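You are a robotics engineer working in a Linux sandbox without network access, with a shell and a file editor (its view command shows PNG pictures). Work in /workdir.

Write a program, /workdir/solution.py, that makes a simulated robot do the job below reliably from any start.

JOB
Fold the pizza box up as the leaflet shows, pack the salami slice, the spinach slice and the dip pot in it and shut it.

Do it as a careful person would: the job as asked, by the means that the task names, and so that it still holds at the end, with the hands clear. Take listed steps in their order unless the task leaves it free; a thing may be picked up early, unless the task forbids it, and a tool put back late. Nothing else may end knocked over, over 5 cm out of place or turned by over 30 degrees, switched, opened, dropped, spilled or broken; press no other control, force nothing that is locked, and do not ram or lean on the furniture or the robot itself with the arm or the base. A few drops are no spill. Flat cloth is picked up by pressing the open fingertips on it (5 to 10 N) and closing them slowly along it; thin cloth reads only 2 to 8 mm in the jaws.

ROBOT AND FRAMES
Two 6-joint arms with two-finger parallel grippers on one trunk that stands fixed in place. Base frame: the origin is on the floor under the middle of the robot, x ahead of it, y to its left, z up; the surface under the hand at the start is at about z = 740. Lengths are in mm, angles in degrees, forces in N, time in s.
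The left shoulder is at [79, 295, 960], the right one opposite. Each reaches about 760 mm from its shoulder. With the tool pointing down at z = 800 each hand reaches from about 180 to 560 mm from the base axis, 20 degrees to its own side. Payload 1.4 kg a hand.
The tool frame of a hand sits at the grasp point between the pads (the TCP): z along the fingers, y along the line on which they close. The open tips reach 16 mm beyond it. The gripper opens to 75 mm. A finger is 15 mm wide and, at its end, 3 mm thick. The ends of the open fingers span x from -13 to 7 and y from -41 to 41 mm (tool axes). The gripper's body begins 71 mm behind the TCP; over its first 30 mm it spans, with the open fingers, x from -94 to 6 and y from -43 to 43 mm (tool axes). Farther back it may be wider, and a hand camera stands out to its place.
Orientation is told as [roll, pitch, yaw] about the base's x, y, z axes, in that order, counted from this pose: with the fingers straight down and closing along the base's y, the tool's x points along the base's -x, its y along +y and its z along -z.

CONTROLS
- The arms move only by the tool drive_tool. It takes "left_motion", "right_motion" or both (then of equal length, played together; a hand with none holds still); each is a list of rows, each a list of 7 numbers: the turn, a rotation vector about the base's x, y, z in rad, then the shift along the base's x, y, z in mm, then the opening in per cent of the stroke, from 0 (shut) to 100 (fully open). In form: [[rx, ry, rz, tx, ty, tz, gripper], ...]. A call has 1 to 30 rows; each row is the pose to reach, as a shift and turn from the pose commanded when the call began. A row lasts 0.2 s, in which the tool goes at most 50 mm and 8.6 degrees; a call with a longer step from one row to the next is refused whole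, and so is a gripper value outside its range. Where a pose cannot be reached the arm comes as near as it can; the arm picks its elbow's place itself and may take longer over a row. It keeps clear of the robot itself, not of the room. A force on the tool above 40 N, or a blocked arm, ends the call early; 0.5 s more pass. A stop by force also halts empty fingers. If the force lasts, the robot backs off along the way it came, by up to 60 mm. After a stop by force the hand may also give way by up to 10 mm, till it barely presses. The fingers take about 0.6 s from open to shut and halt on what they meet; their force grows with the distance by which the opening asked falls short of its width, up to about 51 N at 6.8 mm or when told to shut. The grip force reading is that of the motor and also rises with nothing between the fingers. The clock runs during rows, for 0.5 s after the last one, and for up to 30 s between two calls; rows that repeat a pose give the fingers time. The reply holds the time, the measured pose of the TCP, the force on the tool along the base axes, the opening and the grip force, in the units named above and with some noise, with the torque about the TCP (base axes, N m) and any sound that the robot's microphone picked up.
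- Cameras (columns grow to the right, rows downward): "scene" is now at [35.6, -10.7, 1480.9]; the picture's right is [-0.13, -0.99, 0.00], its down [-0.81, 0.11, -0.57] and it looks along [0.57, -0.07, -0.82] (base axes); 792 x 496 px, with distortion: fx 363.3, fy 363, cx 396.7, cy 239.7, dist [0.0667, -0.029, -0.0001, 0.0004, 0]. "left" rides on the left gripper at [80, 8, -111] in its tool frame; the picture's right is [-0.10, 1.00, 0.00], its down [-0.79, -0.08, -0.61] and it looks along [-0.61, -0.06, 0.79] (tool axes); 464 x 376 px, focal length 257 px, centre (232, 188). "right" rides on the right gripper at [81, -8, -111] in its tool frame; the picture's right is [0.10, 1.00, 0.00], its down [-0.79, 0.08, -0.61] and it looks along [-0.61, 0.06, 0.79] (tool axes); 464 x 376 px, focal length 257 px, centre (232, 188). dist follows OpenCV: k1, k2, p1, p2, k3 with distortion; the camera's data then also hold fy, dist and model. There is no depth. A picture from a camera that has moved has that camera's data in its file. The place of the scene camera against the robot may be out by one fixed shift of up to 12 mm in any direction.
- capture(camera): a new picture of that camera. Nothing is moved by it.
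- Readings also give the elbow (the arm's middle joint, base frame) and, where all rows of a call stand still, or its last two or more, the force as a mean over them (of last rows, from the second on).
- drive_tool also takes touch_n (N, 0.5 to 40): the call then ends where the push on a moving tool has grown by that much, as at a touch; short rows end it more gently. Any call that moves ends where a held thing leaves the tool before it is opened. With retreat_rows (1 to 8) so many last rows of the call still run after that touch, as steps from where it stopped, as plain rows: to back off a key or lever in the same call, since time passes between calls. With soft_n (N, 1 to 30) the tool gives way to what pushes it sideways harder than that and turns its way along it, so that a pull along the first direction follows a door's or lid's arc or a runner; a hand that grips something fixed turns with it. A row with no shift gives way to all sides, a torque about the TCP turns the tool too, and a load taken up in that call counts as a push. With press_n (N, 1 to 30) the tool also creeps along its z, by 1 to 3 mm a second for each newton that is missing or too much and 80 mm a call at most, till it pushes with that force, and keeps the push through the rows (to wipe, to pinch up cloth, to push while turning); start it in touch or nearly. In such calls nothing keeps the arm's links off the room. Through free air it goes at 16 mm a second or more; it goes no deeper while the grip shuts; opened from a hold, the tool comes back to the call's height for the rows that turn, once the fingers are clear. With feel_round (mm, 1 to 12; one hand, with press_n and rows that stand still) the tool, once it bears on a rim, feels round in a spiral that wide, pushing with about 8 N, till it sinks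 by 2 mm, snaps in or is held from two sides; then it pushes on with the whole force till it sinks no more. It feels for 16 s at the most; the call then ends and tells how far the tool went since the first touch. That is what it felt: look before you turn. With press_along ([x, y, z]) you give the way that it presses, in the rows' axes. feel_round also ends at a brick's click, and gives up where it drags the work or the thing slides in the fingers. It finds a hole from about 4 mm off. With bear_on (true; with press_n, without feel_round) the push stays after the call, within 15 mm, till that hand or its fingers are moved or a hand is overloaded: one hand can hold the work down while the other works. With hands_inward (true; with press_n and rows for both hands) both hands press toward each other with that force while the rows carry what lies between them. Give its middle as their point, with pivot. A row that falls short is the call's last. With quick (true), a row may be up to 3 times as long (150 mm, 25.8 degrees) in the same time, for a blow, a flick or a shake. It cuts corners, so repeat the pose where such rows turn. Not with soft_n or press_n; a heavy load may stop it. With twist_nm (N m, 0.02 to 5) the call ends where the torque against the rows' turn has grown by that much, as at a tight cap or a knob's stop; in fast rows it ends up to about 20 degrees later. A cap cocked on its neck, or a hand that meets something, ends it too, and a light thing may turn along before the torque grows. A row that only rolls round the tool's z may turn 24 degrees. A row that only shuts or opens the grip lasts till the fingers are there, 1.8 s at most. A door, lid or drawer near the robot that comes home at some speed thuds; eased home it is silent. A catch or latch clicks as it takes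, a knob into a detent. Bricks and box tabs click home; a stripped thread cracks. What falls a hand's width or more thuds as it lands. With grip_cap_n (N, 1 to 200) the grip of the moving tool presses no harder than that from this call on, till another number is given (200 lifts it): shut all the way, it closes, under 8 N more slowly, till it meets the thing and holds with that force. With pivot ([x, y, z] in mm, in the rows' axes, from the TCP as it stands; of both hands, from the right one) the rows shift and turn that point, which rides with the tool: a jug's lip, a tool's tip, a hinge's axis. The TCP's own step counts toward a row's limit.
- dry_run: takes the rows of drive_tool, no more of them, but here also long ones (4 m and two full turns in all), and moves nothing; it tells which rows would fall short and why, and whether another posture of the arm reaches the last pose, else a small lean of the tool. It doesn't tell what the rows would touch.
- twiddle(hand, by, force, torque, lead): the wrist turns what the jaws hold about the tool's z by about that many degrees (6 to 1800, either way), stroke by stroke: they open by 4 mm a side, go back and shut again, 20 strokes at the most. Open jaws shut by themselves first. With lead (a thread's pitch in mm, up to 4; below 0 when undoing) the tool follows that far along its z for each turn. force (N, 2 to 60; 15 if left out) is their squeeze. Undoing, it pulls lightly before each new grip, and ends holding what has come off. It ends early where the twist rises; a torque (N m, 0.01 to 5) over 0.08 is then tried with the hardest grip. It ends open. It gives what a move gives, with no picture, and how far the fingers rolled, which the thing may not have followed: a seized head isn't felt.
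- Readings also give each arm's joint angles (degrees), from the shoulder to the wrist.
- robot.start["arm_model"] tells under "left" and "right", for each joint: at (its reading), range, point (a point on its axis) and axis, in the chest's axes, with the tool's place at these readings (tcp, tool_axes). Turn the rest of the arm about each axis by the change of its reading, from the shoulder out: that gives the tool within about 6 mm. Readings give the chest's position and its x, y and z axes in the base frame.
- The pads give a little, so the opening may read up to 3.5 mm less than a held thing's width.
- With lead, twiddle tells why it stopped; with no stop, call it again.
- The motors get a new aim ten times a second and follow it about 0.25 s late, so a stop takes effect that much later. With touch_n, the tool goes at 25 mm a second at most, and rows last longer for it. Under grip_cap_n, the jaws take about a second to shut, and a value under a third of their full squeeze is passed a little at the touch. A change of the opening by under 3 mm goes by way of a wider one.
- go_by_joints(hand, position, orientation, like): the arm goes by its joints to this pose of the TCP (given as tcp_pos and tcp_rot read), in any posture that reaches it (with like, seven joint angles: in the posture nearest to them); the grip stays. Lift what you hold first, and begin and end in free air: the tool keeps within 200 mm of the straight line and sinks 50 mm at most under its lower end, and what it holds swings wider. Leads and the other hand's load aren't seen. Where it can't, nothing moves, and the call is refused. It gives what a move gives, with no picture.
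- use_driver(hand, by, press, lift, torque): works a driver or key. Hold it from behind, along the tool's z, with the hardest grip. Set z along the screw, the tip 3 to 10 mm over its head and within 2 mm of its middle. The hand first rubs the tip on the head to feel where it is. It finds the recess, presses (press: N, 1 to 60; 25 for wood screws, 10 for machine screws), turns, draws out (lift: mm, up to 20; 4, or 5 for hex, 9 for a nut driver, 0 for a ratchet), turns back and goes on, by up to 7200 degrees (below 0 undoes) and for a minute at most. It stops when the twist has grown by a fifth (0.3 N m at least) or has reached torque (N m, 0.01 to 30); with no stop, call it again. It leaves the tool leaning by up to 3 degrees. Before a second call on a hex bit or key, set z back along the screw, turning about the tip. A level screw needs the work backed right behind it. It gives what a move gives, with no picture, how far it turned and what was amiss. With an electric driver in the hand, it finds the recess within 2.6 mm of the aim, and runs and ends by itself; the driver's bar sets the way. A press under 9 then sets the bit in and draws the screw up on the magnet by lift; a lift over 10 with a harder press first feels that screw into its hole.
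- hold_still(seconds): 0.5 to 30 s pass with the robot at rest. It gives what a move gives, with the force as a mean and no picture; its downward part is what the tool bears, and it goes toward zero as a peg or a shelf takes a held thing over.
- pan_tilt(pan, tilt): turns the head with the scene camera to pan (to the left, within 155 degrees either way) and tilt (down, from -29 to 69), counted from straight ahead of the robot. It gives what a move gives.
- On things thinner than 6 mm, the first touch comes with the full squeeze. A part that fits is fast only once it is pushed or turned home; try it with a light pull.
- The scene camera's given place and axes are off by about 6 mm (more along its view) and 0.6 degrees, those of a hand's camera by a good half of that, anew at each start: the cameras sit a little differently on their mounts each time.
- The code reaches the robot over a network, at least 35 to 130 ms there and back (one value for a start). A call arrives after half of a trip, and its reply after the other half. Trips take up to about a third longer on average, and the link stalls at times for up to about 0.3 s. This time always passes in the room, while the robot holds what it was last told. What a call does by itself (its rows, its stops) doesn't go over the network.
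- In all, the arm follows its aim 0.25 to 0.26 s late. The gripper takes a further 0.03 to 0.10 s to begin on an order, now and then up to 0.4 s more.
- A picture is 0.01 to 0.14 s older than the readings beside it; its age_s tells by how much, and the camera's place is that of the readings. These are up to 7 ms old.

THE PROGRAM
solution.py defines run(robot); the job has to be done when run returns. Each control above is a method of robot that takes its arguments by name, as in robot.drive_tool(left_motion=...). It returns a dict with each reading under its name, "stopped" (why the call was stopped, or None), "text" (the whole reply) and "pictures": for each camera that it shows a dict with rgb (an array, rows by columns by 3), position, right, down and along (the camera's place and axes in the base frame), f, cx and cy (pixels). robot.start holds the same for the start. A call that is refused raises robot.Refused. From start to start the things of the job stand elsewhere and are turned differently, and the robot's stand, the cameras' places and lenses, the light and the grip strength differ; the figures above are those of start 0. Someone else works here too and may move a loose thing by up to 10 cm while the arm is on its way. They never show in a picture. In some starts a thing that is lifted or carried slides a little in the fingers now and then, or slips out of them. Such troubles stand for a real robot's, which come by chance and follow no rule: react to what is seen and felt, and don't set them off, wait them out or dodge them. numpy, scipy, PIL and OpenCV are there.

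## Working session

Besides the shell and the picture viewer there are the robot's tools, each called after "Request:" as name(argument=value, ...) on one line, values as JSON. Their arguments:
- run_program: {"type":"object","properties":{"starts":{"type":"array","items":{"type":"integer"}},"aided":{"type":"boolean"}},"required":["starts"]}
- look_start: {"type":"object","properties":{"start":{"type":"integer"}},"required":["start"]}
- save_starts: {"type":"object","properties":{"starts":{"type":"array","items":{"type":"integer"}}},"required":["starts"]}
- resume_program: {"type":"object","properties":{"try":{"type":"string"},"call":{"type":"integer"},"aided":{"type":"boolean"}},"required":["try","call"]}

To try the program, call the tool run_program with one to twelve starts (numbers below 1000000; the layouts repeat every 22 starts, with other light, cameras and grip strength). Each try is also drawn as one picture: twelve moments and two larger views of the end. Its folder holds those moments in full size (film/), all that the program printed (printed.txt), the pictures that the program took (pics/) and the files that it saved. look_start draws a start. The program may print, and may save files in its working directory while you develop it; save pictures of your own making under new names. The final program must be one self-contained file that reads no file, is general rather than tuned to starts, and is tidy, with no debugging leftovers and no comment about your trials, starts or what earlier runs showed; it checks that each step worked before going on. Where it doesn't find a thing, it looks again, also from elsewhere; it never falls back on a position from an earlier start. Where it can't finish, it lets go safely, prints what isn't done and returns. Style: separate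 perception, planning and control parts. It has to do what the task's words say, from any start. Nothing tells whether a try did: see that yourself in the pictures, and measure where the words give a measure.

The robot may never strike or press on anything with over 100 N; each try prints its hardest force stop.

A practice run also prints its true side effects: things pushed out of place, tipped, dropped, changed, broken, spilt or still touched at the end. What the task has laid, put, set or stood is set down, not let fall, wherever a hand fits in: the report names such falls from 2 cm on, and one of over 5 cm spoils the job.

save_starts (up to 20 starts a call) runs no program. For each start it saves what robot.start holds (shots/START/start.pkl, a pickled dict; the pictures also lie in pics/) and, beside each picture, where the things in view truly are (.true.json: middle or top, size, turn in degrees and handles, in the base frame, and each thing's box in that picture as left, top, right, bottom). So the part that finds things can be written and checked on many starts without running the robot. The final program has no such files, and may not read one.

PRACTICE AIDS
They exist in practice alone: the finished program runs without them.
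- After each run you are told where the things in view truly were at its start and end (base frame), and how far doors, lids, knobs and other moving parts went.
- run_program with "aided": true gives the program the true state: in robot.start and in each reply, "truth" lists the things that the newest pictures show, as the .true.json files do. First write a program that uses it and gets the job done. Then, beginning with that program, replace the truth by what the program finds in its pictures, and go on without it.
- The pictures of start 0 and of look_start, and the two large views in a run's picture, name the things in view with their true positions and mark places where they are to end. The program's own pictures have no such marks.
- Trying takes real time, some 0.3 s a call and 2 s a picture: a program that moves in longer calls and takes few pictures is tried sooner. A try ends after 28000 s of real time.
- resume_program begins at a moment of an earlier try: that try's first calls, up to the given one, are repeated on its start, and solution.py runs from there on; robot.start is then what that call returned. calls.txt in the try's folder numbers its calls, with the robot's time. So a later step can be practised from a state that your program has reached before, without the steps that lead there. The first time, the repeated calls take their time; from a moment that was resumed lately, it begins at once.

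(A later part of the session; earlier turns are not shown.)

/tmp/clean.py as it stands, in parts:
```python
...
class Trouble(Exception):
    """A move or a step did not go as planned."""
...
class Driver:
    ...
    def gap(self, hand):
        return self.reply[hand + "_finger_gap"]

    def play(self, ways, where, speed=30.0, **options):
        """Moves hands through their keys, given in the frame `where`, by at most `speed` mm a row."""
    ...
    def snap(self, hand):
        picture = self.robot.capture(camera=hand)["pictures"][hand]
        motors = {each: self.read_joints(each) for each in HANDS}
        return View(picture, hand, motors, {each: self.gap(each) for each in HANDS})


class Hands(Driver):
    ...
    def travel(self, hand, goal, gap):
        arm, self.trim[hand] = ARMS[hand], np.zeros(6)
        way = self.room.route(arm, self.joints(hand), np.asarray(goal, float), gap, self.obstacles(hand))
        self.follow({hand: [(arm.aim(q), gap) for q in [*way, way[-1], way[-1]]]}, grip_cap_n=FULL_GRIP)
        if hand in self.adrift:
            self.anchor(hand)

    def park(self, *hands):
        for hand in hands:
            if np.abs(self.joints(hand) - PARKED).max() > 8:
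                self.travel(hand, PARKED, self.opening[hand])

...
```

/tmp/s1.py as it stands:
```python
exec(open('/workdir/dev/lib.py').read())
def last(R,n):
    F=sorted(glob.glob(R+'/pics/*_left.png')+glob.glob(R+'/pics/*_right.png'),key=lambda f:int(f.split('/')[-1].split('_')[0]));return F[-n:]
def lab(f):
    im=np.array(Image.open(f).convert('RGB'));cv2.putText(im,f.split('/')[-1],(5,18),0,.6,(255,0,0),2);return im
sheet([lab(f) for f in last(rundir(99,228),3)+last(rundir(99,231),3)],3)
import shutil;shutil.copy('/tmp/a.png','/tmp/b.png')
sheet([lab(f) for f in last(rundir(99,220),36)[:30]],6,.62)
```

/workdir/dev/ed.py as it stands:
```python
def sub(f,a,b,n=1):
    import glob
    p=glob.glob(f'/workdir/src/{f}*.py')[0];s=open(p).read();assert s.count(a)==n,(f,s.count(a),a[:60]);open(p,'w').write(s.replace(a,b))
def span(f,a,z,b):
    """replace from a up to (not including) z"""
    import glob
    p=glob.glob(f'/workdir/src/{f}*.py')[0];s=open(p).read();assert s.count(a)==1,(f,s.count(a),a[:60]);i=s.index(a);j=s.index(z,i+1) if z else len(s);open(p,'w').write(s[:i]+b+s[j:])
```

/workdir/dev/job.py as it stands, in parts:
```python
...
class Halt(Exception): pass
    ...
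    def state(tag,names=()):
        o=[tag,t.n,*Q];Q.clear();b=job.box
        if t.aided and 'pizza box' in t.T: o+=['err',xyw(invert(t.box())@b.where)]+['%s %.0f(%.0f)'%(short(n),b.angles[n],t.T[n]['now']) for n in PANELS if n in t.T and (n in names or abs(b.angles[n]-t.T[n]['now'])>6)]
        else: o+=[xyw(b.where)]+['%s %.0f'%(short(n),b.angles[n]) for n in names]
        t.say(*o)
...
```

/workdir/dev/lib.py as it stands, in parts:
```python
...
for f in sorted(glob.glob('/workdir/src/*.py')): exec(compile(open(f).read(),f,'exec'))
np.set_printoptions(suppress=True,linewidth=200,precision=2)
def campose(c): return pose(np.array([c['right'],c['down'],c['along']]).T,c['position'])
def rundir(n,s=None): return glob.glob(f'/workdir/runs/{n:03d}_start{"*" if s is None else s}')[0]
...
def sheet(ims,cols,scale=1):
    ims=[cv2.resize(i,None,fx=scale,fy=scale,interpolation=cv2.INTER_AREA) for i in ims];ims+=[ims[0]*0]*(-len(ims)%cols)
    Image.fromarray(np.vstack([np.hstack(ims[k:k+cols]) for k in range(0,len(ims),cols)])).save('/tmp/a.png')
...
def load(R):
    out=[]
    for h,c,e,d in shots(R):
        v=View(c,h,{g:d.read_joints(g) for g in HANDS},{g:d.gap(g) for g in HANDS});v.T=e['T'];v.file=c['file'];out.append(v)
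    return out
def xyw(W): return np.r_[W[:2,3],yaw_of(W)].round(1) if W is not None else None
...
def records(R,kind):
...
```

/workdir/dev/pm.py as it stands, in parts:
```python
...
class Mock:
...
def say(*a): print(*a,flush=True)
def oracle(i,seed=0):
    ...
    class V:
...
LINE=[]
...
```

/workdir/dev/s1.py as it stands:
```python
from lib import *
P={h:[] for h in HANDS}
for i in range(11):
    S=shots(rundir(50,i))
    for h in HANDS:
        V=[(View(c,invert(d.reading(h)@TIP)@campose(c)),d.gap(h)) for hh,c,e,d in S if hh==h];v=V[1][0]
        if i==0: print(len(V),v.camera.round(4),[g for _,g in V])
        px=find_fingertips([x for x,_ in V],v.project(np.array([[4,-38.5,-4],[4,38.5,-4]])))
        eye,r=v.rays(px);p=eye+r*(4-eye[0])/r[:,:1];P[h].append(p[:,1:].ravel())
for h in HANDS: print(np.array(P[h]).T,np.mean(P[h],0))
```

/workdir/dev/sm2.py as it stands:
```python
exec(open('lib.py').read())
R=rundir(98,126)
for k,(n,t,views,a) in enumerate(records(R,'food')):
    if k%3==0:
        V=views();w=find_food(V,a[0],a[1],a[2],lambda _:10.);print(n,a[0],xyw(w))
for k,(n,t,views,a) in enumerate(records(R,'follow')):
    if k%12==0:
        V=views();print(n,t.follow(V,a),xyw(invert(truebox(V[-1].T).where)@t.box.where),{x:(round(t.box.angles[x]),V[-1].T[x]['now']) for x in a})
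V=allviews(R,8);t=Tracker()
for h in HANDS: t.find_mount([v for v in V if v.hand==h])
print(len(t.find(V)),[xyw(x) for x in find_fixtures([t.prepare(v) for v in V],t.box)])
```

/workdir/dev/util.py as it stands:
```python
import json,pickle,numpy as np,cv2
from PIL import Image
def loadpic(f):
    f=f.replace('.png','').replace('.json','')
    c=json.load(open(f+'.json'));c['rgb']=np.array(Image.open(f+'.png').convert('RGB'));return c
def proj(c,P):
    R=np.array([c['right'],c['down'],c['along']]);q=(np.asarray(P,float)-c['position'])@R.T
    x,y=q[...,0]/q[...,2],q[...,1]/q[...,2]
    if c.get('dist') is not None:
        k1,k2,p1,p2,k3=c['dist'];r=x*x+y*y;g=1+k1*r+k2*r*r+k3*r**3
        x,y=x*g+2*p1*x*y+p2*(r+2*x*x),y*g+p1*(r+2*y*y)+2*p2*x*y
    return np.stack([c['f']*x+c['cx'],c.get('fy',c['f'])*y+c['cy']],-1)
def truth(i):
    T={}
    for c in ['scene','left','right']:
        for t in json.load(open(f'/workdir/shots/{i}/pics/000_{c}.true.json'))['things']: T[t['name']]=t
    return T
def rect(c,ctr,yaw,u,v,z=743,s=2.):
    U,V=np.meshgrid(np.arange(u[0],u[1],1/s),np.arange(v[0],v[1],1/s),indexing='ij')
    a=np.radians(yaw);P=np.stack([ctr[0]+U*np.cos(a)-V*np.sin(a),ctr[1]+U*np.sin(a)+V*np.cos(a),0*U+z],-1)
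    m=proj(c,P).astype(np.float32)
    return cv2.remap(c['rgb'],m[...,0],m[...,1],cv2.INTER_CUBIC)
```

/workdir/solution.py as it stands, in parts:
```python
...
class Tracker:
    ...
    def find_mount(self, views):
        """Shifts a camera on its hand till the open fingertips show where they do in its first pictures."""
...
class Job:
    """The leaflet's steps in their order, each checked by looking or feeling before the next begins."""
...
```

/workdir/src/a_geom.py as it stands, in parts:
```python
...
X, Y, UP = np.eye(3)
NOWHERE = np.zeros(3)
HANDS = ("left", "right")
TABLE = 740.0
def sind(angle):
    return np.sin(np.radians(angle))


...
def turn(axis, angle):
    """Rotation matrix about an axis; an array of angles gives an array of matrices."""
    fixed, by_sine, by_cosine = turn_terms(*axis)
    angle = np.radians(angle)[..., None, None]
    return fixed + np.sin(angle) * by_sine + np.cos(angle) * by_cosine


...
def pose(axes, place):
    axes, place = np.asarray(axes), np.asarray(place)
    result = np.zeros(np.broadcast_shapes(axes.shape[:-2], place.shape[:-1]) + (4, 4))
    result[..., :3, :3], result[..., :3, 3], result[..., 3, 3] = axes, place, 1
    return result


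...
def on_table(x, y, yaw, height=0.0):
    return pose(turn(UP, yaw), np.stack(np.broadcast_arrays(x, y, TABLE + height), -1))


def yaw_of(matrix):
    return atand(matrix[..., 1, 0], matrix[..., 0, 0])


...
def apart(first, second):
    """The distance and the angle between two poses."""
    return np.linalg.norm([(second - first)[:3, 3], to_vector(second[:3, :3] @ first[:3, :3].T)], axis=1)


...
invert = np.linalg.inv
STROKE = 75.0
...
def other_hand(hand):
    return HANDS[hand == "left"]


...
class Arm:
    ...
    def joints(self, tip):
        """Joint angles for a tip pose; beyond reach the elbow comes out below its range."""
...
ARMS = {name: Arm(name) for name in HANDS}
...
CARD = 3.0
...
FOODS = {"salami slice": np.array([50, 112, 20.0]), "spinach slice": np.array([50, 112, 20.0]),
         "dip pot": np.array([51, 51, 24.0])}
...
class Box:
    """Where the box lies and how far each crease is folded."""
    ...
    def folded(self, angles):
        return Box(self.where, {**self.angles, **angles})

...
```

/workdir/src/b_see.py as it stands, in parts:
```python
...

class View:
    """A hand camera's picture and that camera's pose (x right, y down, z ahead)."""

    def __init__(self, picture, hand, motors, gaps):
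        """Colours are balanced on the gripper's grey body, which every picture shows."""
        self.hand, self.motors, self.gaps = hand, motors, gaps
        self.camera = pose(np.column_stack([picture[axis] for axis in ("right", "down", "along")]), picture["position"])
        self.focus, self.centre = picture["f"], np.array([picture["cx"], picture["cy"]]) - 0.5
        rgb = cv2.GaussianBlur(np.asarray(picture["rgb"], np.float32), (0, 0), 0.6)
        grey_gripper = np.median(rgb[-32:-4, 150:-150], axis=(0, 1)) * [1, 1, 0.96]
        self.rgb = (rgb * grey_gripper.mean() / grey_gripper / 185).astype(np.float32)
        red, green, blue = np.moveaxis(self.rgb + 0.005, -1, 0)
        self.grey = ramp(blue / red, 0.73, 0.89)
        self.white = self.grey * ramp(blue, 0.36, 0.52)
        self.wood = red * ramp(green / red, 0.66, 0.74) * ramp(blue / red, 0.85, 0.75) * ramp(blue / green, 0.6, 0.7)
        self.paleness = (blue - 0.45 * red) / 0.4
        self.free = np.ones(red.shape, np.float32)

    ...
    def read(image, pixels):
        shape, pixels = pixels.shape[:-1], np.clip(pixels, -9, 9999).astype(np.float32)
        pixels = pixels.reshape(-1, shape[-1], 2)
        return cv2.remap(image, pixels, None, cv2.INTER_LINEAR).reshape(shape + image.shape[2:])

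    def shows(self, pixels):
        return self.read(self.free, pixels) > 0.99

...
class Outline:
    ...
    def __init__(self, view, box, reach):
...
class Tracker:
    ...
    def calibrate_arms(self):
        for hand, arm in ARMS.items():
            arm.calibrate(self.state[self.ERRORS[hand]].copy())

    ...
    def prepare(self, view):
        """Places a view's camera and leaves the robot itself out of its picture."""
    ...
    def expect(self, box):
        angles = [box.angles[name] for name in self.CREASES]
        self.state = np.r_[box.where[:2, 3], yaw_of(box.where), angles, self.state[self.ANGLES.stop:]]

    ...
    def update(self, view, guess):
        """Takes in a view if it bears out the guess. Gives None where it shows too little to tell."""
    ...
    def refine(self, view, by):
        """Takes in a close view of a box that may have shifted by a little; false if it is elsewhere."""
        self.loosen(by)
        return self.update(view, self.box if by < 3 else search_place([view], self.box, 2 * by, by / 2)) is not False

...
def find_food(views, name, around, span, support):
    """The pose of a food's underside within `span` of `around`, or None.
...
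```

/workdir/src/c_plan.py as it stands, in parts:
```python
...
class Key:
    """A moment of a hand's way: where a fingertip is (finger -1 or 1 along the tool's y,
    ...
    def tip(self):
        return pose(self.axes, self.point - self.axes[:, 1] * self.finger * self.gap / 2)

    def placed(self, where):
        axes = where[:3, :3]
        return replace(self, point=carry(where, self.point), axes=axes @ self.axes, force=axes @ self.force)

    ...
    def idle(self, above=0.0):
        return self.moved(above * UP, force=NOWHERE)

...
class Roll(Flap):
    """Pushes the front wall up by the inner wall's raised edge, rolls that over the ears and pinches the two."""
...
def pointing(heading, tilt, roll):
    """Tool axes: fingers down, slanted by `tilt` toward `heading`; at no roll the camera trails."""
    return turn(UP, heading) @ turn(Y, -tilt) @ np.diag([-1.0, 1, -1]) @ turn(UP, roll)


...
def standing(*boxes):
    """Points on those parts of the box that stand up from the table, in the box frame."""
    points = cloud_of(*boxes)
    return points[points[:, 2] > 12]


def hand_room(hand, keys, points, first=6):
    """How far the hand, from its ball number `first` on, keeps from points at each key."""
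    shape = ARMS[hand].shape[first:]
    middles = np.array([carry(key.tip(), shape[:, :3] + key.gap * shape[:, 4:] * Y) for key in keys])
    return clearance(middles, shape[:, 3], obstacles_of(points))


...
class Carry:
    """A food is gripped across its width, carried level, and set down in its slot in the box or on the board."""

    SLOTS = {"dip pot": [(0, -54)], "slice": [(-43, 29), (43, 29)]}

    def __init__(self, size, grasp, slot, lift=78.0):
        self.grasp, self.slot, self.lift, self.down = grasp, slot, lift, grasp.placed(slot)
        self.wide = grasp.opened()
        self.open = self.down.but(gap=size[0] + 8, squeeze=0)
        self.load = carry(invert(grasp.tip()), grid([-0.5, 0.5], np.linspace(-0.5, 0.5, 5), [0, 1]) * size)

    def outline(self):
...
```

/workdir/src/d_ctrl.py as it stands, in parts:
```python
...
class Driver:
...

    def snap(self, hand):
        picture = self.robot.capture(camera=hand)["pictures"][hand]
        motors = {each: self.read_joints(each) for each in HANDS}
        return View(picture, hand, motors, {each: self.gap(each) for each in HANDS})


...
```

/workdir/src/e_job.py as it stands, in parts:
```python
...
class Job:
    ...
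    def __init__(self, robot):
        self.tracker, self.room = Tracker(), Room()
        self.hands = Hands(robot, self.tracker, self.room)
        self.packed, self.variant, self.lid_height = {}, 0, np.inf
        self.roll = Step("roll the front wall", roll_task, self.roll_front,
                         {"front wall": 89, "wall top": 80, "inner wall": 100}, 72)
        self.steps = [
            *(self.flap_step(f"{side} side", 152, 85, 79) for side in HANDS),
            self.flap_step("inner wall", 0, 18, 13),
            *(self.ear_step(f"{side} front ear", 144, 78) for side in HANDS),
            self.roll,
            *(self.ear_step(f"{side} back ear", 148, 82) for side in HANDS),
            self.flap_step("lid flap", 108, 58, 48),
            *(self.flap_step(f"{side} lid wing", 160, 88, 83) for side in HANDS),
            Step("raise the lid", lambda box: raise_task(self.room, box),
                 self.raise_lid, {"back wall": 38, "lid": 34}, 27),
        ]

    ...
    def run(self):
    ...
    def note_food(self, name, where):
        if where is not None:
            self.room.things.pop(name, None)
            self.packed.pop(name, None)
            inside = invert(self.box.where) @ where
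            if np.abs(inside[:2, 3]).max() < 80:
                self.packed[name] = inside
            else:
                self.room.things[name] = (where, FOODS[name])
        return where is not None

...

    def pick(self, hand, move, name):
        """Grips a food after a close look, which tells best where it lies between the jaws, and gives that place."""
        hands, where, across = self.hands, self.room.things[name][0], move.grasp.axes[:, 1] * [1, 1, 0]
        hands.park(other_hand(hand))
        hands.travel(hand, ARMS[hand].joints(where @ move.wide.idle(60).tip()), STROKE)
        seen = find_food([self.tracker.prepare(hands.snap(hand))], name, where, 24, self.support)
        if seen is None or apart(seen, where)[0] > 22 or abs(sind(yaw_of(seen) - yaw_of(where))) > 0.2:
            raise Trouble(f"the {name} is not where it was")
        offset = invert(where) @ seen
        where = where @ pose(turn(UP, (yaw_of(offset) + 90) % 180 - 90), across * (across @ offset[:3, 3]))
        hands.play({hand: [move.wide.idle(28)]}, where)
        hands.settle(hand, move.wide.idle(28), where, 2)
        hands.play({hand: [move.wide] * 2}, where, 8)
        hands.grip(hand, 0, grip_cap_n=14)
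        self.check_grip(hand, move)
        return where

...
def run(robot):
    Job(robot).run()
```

View /tmp/a.png

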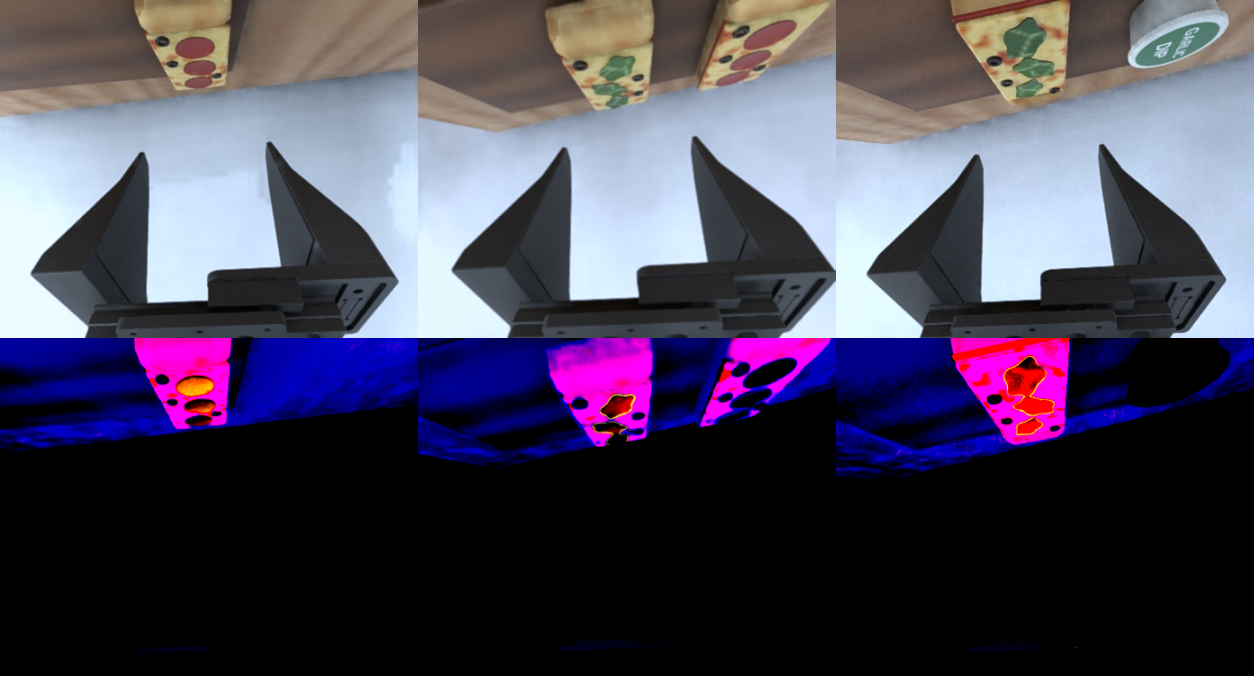

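```bash
cd /workdir; cp -r src /tmp/src_099; cat dev/ed.py; cat dev/pm.py; sed -n '/^class Driver/,/def reading/p' src/d_ctrl.py; cat > /tmp/s4.py <<'E'
exec(open('/workdir/dev/lib.py').read())
box=Box(on_table(400,0,0)).folded({'left side':88,'right side':88,**Roll.LATCHED,'left back ear':86,'right back ear':86,'lid flap':58,'left lid wing':88,'right lid wing':88,'back wall':38,'lid':34})
walls=standing(box)
for name,SS in (('salami slice',[(43,29),(43,-10)]),('dip pot',[(0,-54),(0,71)])):
  for slot in SS:
    print(name,slot)
    for tilt in (-24,-12,0,20,28,35,41,46,51):
      out=[]
      for short in ((0,6) if name=='dip pot' else (-15,0,15,30)):
        h=np.interp(abs(tilt),[0,46],[3,6])+5
        g=Key(np.array([-short,0,h]),pointing(0,tilt,0),FOODS[name][0],squeeze=STROKE).placed(pose(turn(UP,90),NOWHERE))
        s=''
        for yaw in range(0,360,20 if name=='dip pot' else 180):
            m=Carry(FOODS[name],g,pose(turn(UP,yaw),[*slot,CARD]))
            r=hand_room('left',[m.open.idle(a) for a in (0,30,60)],walls,2).min()
            s+='#' if r>0 else '.'
        out.append(s)
      print('  ',tilt,*out)
E
dev/py /tmp/s4.py
```

```text
def sub(f,a,b,n=1):
    import glob
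    p=glob.glob(f'/workdir/src/{f}*.py')[0];s=open(p).read();assert s.count(a)==n,(f,s.count(a),a[:60]);open(p,'w').write(s.replace(a,b))
def span(f,a,z,b):
    """replace from a up to (not including) z"""
    import glob
    p=glob.glob(f'/workdir/src/{f}*.py')[0];s=open(p).read();assert s.count(a)==1,(f,s.count(a),a[:60]);i=s.index(a);j=s.index(z,i+1) if z else len(s);open(p,'w').write(s[:i]+b+s[j:])
"""planner mock with oracle perception: python3 pm.py START..."""
from lib import *
import traceback,lib
from k0 import Rt,rpy,Ro,margin as kmargin
class Mock:
    class Refused(Exception): pass
    def __init__(s,st): s.start=dict(st);s.o=dict(st);s.n=0;s.rows=0;s.notes=[]
    def out(s,text=''): s.n+=1;s.o=dict(s.o,text=text,stopped=None);return s.o
    def drive_tool(s,**k):
        for h in HANDS:
            if h+'_motion' in k:
                p,R=np.array(s.o[h+'_tcp_pos']),Rt(s.o[h+'_tcp_rot']);s.o=dict(s.o);rows=np.array(k[h+'_motion']);s.rows+=len(rows)
                P=pose(Ro.from_rotvec(rows[:,:3]).as_matrix()@R,p+rows[:,3:6])@TIP;m=IDEAL_ARMS[h].slack(IDEAL_ARMS[h].joints(P)).min();r=rows[-1]
                if m<0: LINE.append('UNREACH%s%.1f%s'%(h[0],m,'/'.join(f.name for f in traceback.extract_stack()[-7:-3])))
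                s.o[h+'_tcp_pos']=list(p+r[3:6]);s.o[h+'_tcp_rot']=list(rpy(Ro.from_rotvec(r[:3]).as_matrix()@R));was=s.o[h+'_finger_gap'];s.o[h+'_finger_gap']=r[6]*.75
                if was==50 and r[6]==0: s.o[h+'_finger_gap']=50
                elif len(rows)==1 and r[6]==0 and was>0: s.o[h+'_finger_gap']=50 if k.get('grip_cap_n') else 3
        return s.out()
    def hold_still(s,**k): return s.out('click click')
def say(*a): print(*a,flush=True)
def oracle(i,seed=0):
    T=FIX[i][1];st=pickle.load(open(f'/workdir/shots/{i}/start.pkl','rb'));m=Mock(st);job=Job(m);W=lambda t,h=0,dy=0:on_table(*t['centre'][:2],t['yaw']+dy,h);dice=np.random.default_rng(seed)
    def survey():
        job.tracker.expect(Box(W(T['pizza box'])));job.room.furnish(*FIX[i][0])
        for n in FOODS: job.room.things[n]=(W(T[n],10,-90),FOODS[n])
        job.hands.park(*HANDS)
    class V:
        def __init__(s,h): s.camera=job.hands.tip(h)@shift([80,0,-127])
        def hide(s,p): pass
    done=set()
    def follow(views,names):
        b=job.box
        if len(names)==1 and b.angles[names[0]]>50 and names[0] not in done and 'ear' not in names[0]: done.add(names[0]);b=b.folded({names[0]:36})
        if names==('back wall','lid') and b.angles['lid']<60: b=b.folded({'back wall':33,'lid':30})
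        if 'lid flap' not in names or len(names)==1: b=replace(b,where=b.where@on_table(*dice.normal(0,[3,3,1.2]),-TABLE))
        job.tracker.expect(b);return True
    job.survey=survey;job.locate=lambda n:0;job.hands.snap=V;job.tracker.follow=follow;job.tracker.refine=lambda *v:True;job.tracker.prepare=lambda v:v
    route=job.room.route
    def rt(arm,a,b,gap,others):
        way=route(arm,a,b,gap,others);mm=job.room.margin(arm,way,arm.aim(way),gap,others)
        if mm.min()<-3: LINE.append('ROUTE%.0f(%.0f,%.0f)%s'%(mm.min(),mm[0],mm[-1],'/'.join(f.name for f in traceback.extract_stack()[-4:-2])))
        return way
    job.room.route=rt
    return job,m
FIX=pickle.load(open('/workdir/dev/fix2.pkl','rb'))
lib.find_food=lambda v,n,around,*a:around
lib.print=lambda *a:LINE.append('"%s"'%a)
def watch(name,show):
    f=globals()[name]
    def g(*a,**k):
        t0=time.time();r=f(*a,**k);LINE.append(show(r,a));return r
    setattr(lib,name,g)
LINE=[]
watch('find_station',lambda r,a:'ST%.0f'%r[0]+('' if r[1] is None else '[%d,%d,%d]'%tuple(xyw(r[1]).round())))
watch('plan_slide',lambda r,a:'SL%s%d%s'%(r[0][0],len(r[2]),'p' if r[1].squeeze else ''))
watch('relay_task',lambda r,a:'RELAY%d'%len(r.options))
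if __name__=='__main__':
  for i in map(int,sys.argv[1:]):
    job,m=oracle(i%22,i);f=job.fold;p=job.pack;t0=time.time()
    def fold(step): LINE.append('|'+''.join(w[0] for w in step.title.split()[2:])+':');f(step)
    def pack(n): LINE.append('|'+n[:3]+':');return p(n)
    job.fold,job.pack=fold,pack;ar=job.arrange
    def arrange(*a):
        r=ar(*a);LINE.append('%s%.0f'%(r.hand[0],r.margin) if r else 'NONE');return r
    job.arrange=arrange
    try: job.run()
    except Exception: traceback.print_exc()
    say(i,' '.join(LINE).replace('(0s)','').replace('(1s)',''),'calls',m.n,'rows',m.rows,'t',round(time.time()-t0));LINE.clear()
class Driver:
    """Turns keys into the robot's rows and keeps track of what each arm was last told."""

    DOWNWARD = np.diag([-1.0, 1, -1])

    def __init__(self, robot):
        self.robot, self.reply, self.clicks = robot, robot.start, 0
        self.told = {hand: self.reading(hand) for hand in HANDS}
        self.opening = {hand: min(self.gap(hand), STROKE) for hand in HANDS}
        self.trim, self.adrift = {hand: np.zeros(6) for hand in HANDS}, set()

    def reading(self, hand):
salami slice (43, 29)
   -24 .. .. .. ..
   -12 .# .# .# ##
   0 .# .# ## ##
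   20 ## #. #. #.
   28 #. #. #. ##
   35 #. #. ## ##
   41 .. ## #. #.
   46 .. #. #. #.
   51 .. #. #. #.
salami slice (43, -10)
   -24 .. .# .. ..
   -12 ## ## ## ##
   0 ## ## ## ##
   20 ## ## ## ##
   28 ## ## #. #.
   35 ## #. #. #.
   41 #. #. #. #.
   46 #. #. #. ##
   51 #. #. #. ..
dip pot (0, -54)
   -24 ##.#...........#.# ##...............#
   -12 ####...........### ####...........###
   0 ####...........### ###......#......##
   20 ##....#######....# #.....#######.....
   28 #.....#######..... #.....#######.....
   35 #.....#######..... ......#######.....
   41 ......#..#..#..... ......#..#..#.....
   46 ......#..#..#..... ..#...##.#..#.....
   51 ......#.....#..... ..#...##....#...#.
dip pot (0, 71)
   -24 ......#.###.#..... ........###.......
   -12 ......#######..... .....#########....
   0 ...#.####..#.#.#.. #.####.#...#.####.
   20 ######.......##### ######.......#####
   28 #######.#.#..##### #######.#...######
   35 ######.....#.##### ######.....#.#####
   41 ...###.......###.. ...###.......###..
   46 ...###.......###.. ...#.#.......#.##.
   51 ...#.#.......#.#.. ...#.#.......#.##.
```

```bash
cd /workdir; cat > /tmp/e1.py <<'E'
import sys;sys.path.insert(0,'/workdir/dev')
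from ed import *
sub('c','{"dip pot": [(0, -54)], "slice": [(-43, 29), (43, 29)]}','{"dip pot": [(0, 70)], "slice": [(-43, -12), (43, -12)]}  # the lid\'s flap needs room at the front')
sub('e','np.abs(inside[:2, 3]).max() < 80','np.abs(inside[:2, 3]).max() < 88')
sub('b','''class View:
''','''def colour_cast(picture):
    """The tint of the gripper's grey body, which every picture shows."""
    grey = np.median(np.asarray(picture["rgb"], np.float32)[-32:-4, 150:-150], axis=(0, 1)) * [1, 1, 0.96]
    return grey / grey.mean()


class View:
''')
sub('b','''    def __init__(self, picture, hand, motors, gaps):
        """Colours are balanced on the gripper's grey body, which every picture shows."""
''','''    def __init__(self, picture, hand, motors, gaps, cast):
''')
span('b','        grey_gripper = np.median','        red, green, blue = np.moveaxis(self.rgb + 0.005','''        self.rgb = (rgb / cast / 185).astype(np.float32)
''')
sub('d','''        return View(picture, hand, motors, {each: self.gap(each) for each in HANDS})
''','''        self.casts[hand].append(colour_cast(picture))
        return View(picture, hand, motors, {each: self.gap(each) for each in HANDS}, np.median(self.casts[hand], 0))
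''')
sub('d','''    def snap(self, hand):
''','''    def snap(self, hand):
        """A view balanced on the camera's usual tint, since light from the table can colour the gripper."""
''')
sub('d','''        self.trim, self.adrift = {hand: np.zeros(6) for hand in HANDS}, set()
''','''        self.trim, self.adrift = {hand: np.zeros(6) for hand in HANDS}, set()
        self.casts = {hand: [] for hand in HANDS}
''')
sub('e','''        self.packed, self.variant, self.lid_height = {}, 0, np.inf
''','''        self.packed, self.variant, self.lid_height, self.doubted_place = {}, 0, np.inf, np.eye(4)
''')
span('e','    def pick(self, hand, move, name):','        hands.play({hand: [move.wide.idle(28)]}, where)','''    def look_closely(self, hand, name):
        """Where a food shows from just over it. A place that is doubted here holds once it is seen again from afar."""
        where = self.room.things[name][0]
        seen = find_food([self.tracker.prepare(self.hands.snap(hand))], name, where, 24, self.support)
        if seen is not None and apart(seen, where)[0] < 22 and abs(sind(yaw_of(seen) - yaw_of(where))) < 0.2:
            return seen
        if apart(where, self.doubted_place)[0] > 10:
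            self.doubted_place = where
            raise Trouble(f"the {name} is not where it was")
        return where

    def pick(self, hand, move, name):
        """Grips a food after a close look, which tells best where it lies between the jaws, and gives that place."""
        hands, where, across = self.hands, self.room.things[name][0], move.grasp.axes[:, 1] * [1, 1, 0]
        hands.park(other_hand(hand))
        hands.travel(hand, ARMS[hand].joints(where @ move.wide.idle(60).tip()), STROKE)
        offset = invert(where) @ self.look_closely(hand, name)
        where = where @ pose(turn(UP, (yaw_of(offset) + 90) % 180 - 90), across * (across @ offset[:3, 3]))
''')
E
python3 /tmp/e1.py; awk 'length>120' src/*.py
python3 - <<'E'
p='/workdir/dev/lib.py';s=open(p).read()
s=s.replace("np.set_printoptions(suppress=True","""_vi=View.__init__;CAST={}
View.__init__=lambda s,p,h,m,g,c=None:_vi(s,p,h,m,g,c if c is not None else CAST.get(h,colour_cast(p)))
np.set_printoptions(suppress=True""",1);open(p,'w').write(s)
E
grep -n "food" dev/mk | cut -c1-260; grep -n "food" dev/sm2.py | cut -c1-300; python3 -c "
import json;d=json.load(open('/workdir/shots/0/pics/000_scene.true.json'));print(str(d)[:900])"; grep -rn "rec.pkl" dev/*.py | cut -c1-80 | head
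```

```text
3:for k,(n,t,views,a) in enumerate(records(R,'food')):
5:        V=views();w=find_food(V,a[0],a[1],a[2],lambda _:10.);print(n,a[0],xyw(w))
{'time_s': 0.0, 'things': [{'name': 'pizza box', 'centre': [328.0, 199.0, 741.0], 'size': [183.0, 193.0, 3.0], 'yaw': 45.0, 'tilt': 0, 'foot_top_z': [740.0, 743.0], 'box': [206, 283, 341, 413]}, {'name': 'salami slice', 'centre': [583.0, -88.0, 760.0], 'size': [112.0, 50.0, 20.0], 'yaw': -50.0, 'tilt': 0, 'foot_top_z': [750.0, 770.0], 'box': [374, 204, 410, 244]}, {'name': 'pizza box inside', 'top': [327.0, 200.0, 743.0], 'size': [156.0, 156.0], 'yaw': 45.0}, {'name': 'spinach slice', 'centre': [655.0, -33.0, 760.0], 'size': [112.0, 50.0, 20.0], 'yaw': -56.0, 'tilt': 0, 'foot_top_z': [750.0, 770.0], 'box': [349, 186, 394, 222]}, {'name': 'dip pot', 'centre': [722.0, 24.0, 762.0], 'size': [51.0, 51.0, 24.0], 'yaw': -43.0, 'tilt': 0, 'foot_top_z': [750.0, 774.0], 'box': [338, 176, 358, 194]}, {'name': 'pizza box right side', 'centre': [411.0, 281.0, 741.0], 'moves': 'turns', 'axis': [0.71,
dev/b4.py:8:        V=allviews(R,8) if os.path.exists(R+'/rec.pkl') else load(R)
dev/job.py:66:    pickle.dump(REC,open('rec.pkl','wb'))
dev/lib.py:41:    C=pickle.load(open(R+'/rec.pkl','rb'));F=sorted(glob.glob(R+'/
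dev/lib.py:52:    C=pickle.load(open(R+'/rec.pkl','rb'));F=sorted(glob.glob(R+'/
dev/me.py:5:    C={n:a for k,n,d,idx,a in pickle.load(open(R+'/rec.pkl','rb'))['
```

```bash
cd /workdir; sed -i 's/\[(0, 70)\], "slice": \[(-43, -12), (43, -12)\]/[(0, 66)], "slice": [(-43, -15), (43, -15)]/' src/c_plan.py; grep -n "SLOTS =" src/c_plan.py
cat > dev/pk.py <<'E'
from pm import *
import pm
for i in map(int,sys.argv[1:]):
    job,m=oracle(i%22,i);p=job.pack;t0=time.time();sv=job.survey
    def survey():
        sv();b=job.box
        for s in job.steps[:-1]: b=b.folded(s.leaves)
        job.tracker.expect(b);job.steps=job.steps[-1:]
    job.survey=survey
    def pack(n): LINE.append('|'+n[:3]+':');return p(n)
    job.pack=pack;ar=job.arrange;job.shut=lambda:True
    def arrange(*a):
        r=ar(*a);LINE.append('%s%.0f'%(r.hand[0],r.margin) if r else 'NONE');return r
    job.arrange=arrange
    try: job.run()
    except Exception: traceback.print_exc()
    say(i,' '.join(LINE),'t',round(time.time()-t0));LINE.clear()
E
cat > /tmp/s5.py <<'E'
exec(open('/tmp/s1.py').read().split('sheet(')[0])
def casts(R):
    F=last(R,999)
    return {h:np.median([colour_cast({'rgb':np.array(Image.open(f).convert('RGB'))}) for f in [f for f in F if h in f][::3]],0) for h in HANDS}
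for s,f,n,xy in ((228,'1046_left','salami slice',(681,-9)),(231,'860_left','spinach slice',(617,-105)),(231,'853_left','spinach slice',(617,-105)),(220,'798_left','spinach slice',(655,-33))):
    R=rundir(99,s);c=loadpic(f'{R}/pics/{f}.png')
    for cast in (None,casts(R)['left']):
        v=View(c,'left',None,None,cast);print(s,xyw(find_food([v],n,on_table(*xy,30),40,lambda _:10.)),end=' ')
    print(flush=True)
for R in sorted(glob.glob('/workdir/runs/098_*')):
    C=casts(R);o=[]
    for n,t,views,a in records(R,'food'):
        if a[2]>24: continue
        r=[]
        for c in ({},C):
            CAST.clear();CAST.update(c);V=views();w=find_food(V,a[0],a[1],a[2],lambda _:a[1][2,3]-TABLE);r.append(None if w is None else xyw(invert(a[1])@w).round().astype(int).tolist())
        if r[0]!=r[1] and (None in r or np.abs(np.subtract(*r)).max()>1) : o.append(f'{a[0][:3]}{"^" if a[1][2,3]>770 else ""}{r[0]}>{r[1]}')
        else: o.append('=' if r[0] else 'N')
    for n,t,views,a in records(R,'refine'):
        CAST.clear();V=views();d=np.median(V[0].rgb[-32:-4,150:-150],(0,1));CAST.update(C);V2=views();d=np.median(V2[0].rgb[-32:-4,150:-150],(0,1))/d
        if abs(d[0]/d[2]-1)>.07:
            t2=copy.deepcopy(t);k=t.refine(V[0],*a);t2.calibrate_arms();k2=t2.refine(V2[0],*a);o.append('r%d%d/%.1f'%(k,k2,np.abs(t.state[:3]-t2.state[:3]).max()))
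    print(R[-3:],*o,flush=True)
E
(cd dev; timeout 240 ./py pk.py 0 8 11 3 5 14 17 20 1 2 4 6 7 9 10 12 13 15 16 18 19 21 > /tmp/pk.txt 2>&1 &) ; timeout 200 dev/py /tmp/s5.py; cat /tmp/pk.txt
```

```text
779:    SLOTS = {"dip pot": [(0, 66)], "slice": [(-43, -15), (43, -15)]}  # the lid's flap needs room at the front
228 None 228 [ 642.3   26.  -136.4] 
231 None 231 [616.3 -90.8  39.6] 
231 None 231 [ 603.6  -76.6 -143.6] 
220 None 220 None 
112 = N = N = = N
116 sal[0, -6, -180]>[0, -2, 0] sal^None>[0, -4, 180] = N = N
Traceback (most recent call last):
  File "/tmp/s5.py", line 22, in <module>
    t2=copy.deepcopy(t);k=t.refine(V[0],*a);t2.calibrate_arms();k2=t2.refine(V2[0],*a);o.append('r%d%d/%.1f'%(k,k2,np.abs(t.state[:3]-t2.state[:3]).max()))
                          ~~~~~~~~^^^^^^^^^
TypeError: Value after * must be an iterable, not float
```

```bash
cd /workdir; sed -i 's/V\[0\],\*a)/V[0],a)/; s/V2\[0\],\*a)/V2[0],a)/' /tmp/s5.py; timeout 170 dev/py /tmp/s5.py; cat /tmp/pk.txt
```

```text
228 None 228 [ 642.3   26.  -136.4] 
231 None 231 [616.3 -90.8  39.6] 
231 None 231 [ 603.6  -76.6 -143.6] 
220 None 220 None 
112 = N = N = = N
116 sal[0, -6, -180]>[0, -2, 0] sal^None>[0, -4, 180] = N = N
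117 sal[-1, -7, 180]>[0, -9, 179] N spi[1, -5, -180]>[1, 1, 0] N = N r11/0.1 r11/0.0 r11/0.0
120 sal[0, 2, 1]>[0, -2, 180] = = N = spi^[-4, -4, -176]>[-5, 0, 5]
122 = = = N = = N
123 = N = N sal[-1, -1, -180]>[0, 0, 1] N
124 = N = N = N
126 = = = = = =
127 = = = N = N
128 = = = = = N
129 = = = = = N
131 salNone>[3, 8, -1] N = N = N
0 ST7[410,180,110] SLl9p ST8[410,140,170] SLl9p r8 |sal: ST8[390,40,150] SLl9p l10 |spi: ST3[390,40,150] l3 |dip: NONE RELAY60 l10 |dip: l14 "The box is folded, packed and shut." t 44
```

```bash
cd /workdir/dev; timeout 130 ./py pk.py 21 19 18 16 15 13 12 10 9; cat /tmp/pk.txt
```

```text
21 ST4[430,140,30] SLl9p ST3[370,140,20] l2 |sal: r8 |spi: ST10[390,160,20] SLl9p r11 |dip: r10 "The box is folded, packed and shut." t 47
19 ST10[430,0,20] SLl9p l9 |dip: r10 |spi: r8 |sal: r8 "The box is folded, packed and shut." t 29
18 ST11[430,100,90] SLl9p ST8[430,120,120] SLl9p ST8[370,160,170] SLl9p r7 |dip: ST12[410,60,50] SLl9p r11 |spi: r8 |sal: ST13[410,60,30] SLl9p r13 "The box is folded, packed and shut." t 44
16 l9 |sal: r8 |dip: r13 |spi: r14 "The box is folded, packed and shut." t 5
0 ST7[410,180,110] SLl9p ST8[410,140,170] SLl9p r8 |sal: ST8[390,40,150] SLl9p l10 |spi: ST3[390,40,150] l3 |dip: NONE RELAY60 l10 |dip: l14 "The box is folded, packed and shut." t 44
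8 ST8[410,180,150] SLl9p ST8[350,180,180] SLl9p r8 |dip: ST9[390,40,150] SLl9p r9 |spi: l5 |sal: l9 "The box is folded, packed and shut." t 55
11 ST10[430,40,20] SLl9p l6 |dip: r5 |spi: ST7[410,120,-40] SLl9p l7 |sal: NONE RELAY30 ST11[370,160,-30] SLl9p l11 |sal: r17 "The box is folded, packed and shut." t 34
3 ST8[390,280,150] SLl9p ST8[330,240,-170] SLl9p r7 |sal: l7 |dip: ST13[410,240,120] SLl9p r13 |spi: l6 "The box is folded, packed and shut." t 48
```

```bash
cd /workdir; cat src/*.py > solution.py; cp solution.py /tmp/clean_100.py; awk 'length>120' solution.py; python3 -m pyflakes solution.py 2>&1 | head; cat > /tmp/s6.py <<'E'
import sys,pickle;sys.path[:0]=['/workdir','/workdir/dev']
import numpy as np, solution as S
st=pickle.load(open('/workdir/shots/0/start.pkl','rb'))
class R:
    start=st
    def capture(s,camera): return st
j=S.Job(R())
for h in S.HANDS:
    V=[j.hands.snap(h) for _ in range(2)];j.tracker.find_mount(V);print(V[0].rgb.dtype,V[0].wood.dtype,V[0].paleness.dtype,V[0].rgb.mean(),j.hands.casts[h])
j.room.things['board']=(S.on_table(600,0,0),S.BOARD);j.room.things['dip pot']=(S.on_table(600,0,0,10),S.FOODS['dip pot'])
for _ in range(2):
    try: print(j.look_closely('left','dip pot')[:3,3])
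    except S.Trouble as t: print(t)
E
python3 /tmp/s6.py; cat /tmp/pk.txt | tail -2; pkill -f pk.py; rm -rf __pycache__
```

```text
python3.13: No module named pyflakes
float32 float32 float32 0.696384 [array([1.0076442 , 1.02501737, 0.96733843]), array([1.0076442 , 1.02501737, 0.96733843])]
float32 float32 float32 0.6834094 [array([0.99662162, 1.03040541, 0.97297297]), array([0.99662162, 1.03040541, 0.97297297])]
the dip pot is not where it was
[600.   0. 750.]
3 ST8[390,280,150] SLl9p ST8[330,240,-170] SLl9p r7 |sal: l7 |dip: ST13[410,240,120] SLl9p r13 |spi: l6 "The box is folded, packed and shut." t 48
5 ST8[430,300,120] SLl9p ST8[430,300,160] SLl9p r8 |dip: ST13[450,280,50] SLl9p l13 |spi: ST9[430,160,30] SLl9p r9 |sal: ST9[390,160,20] SLl9p r9 "The box is folded, packed and shut." t 55
```

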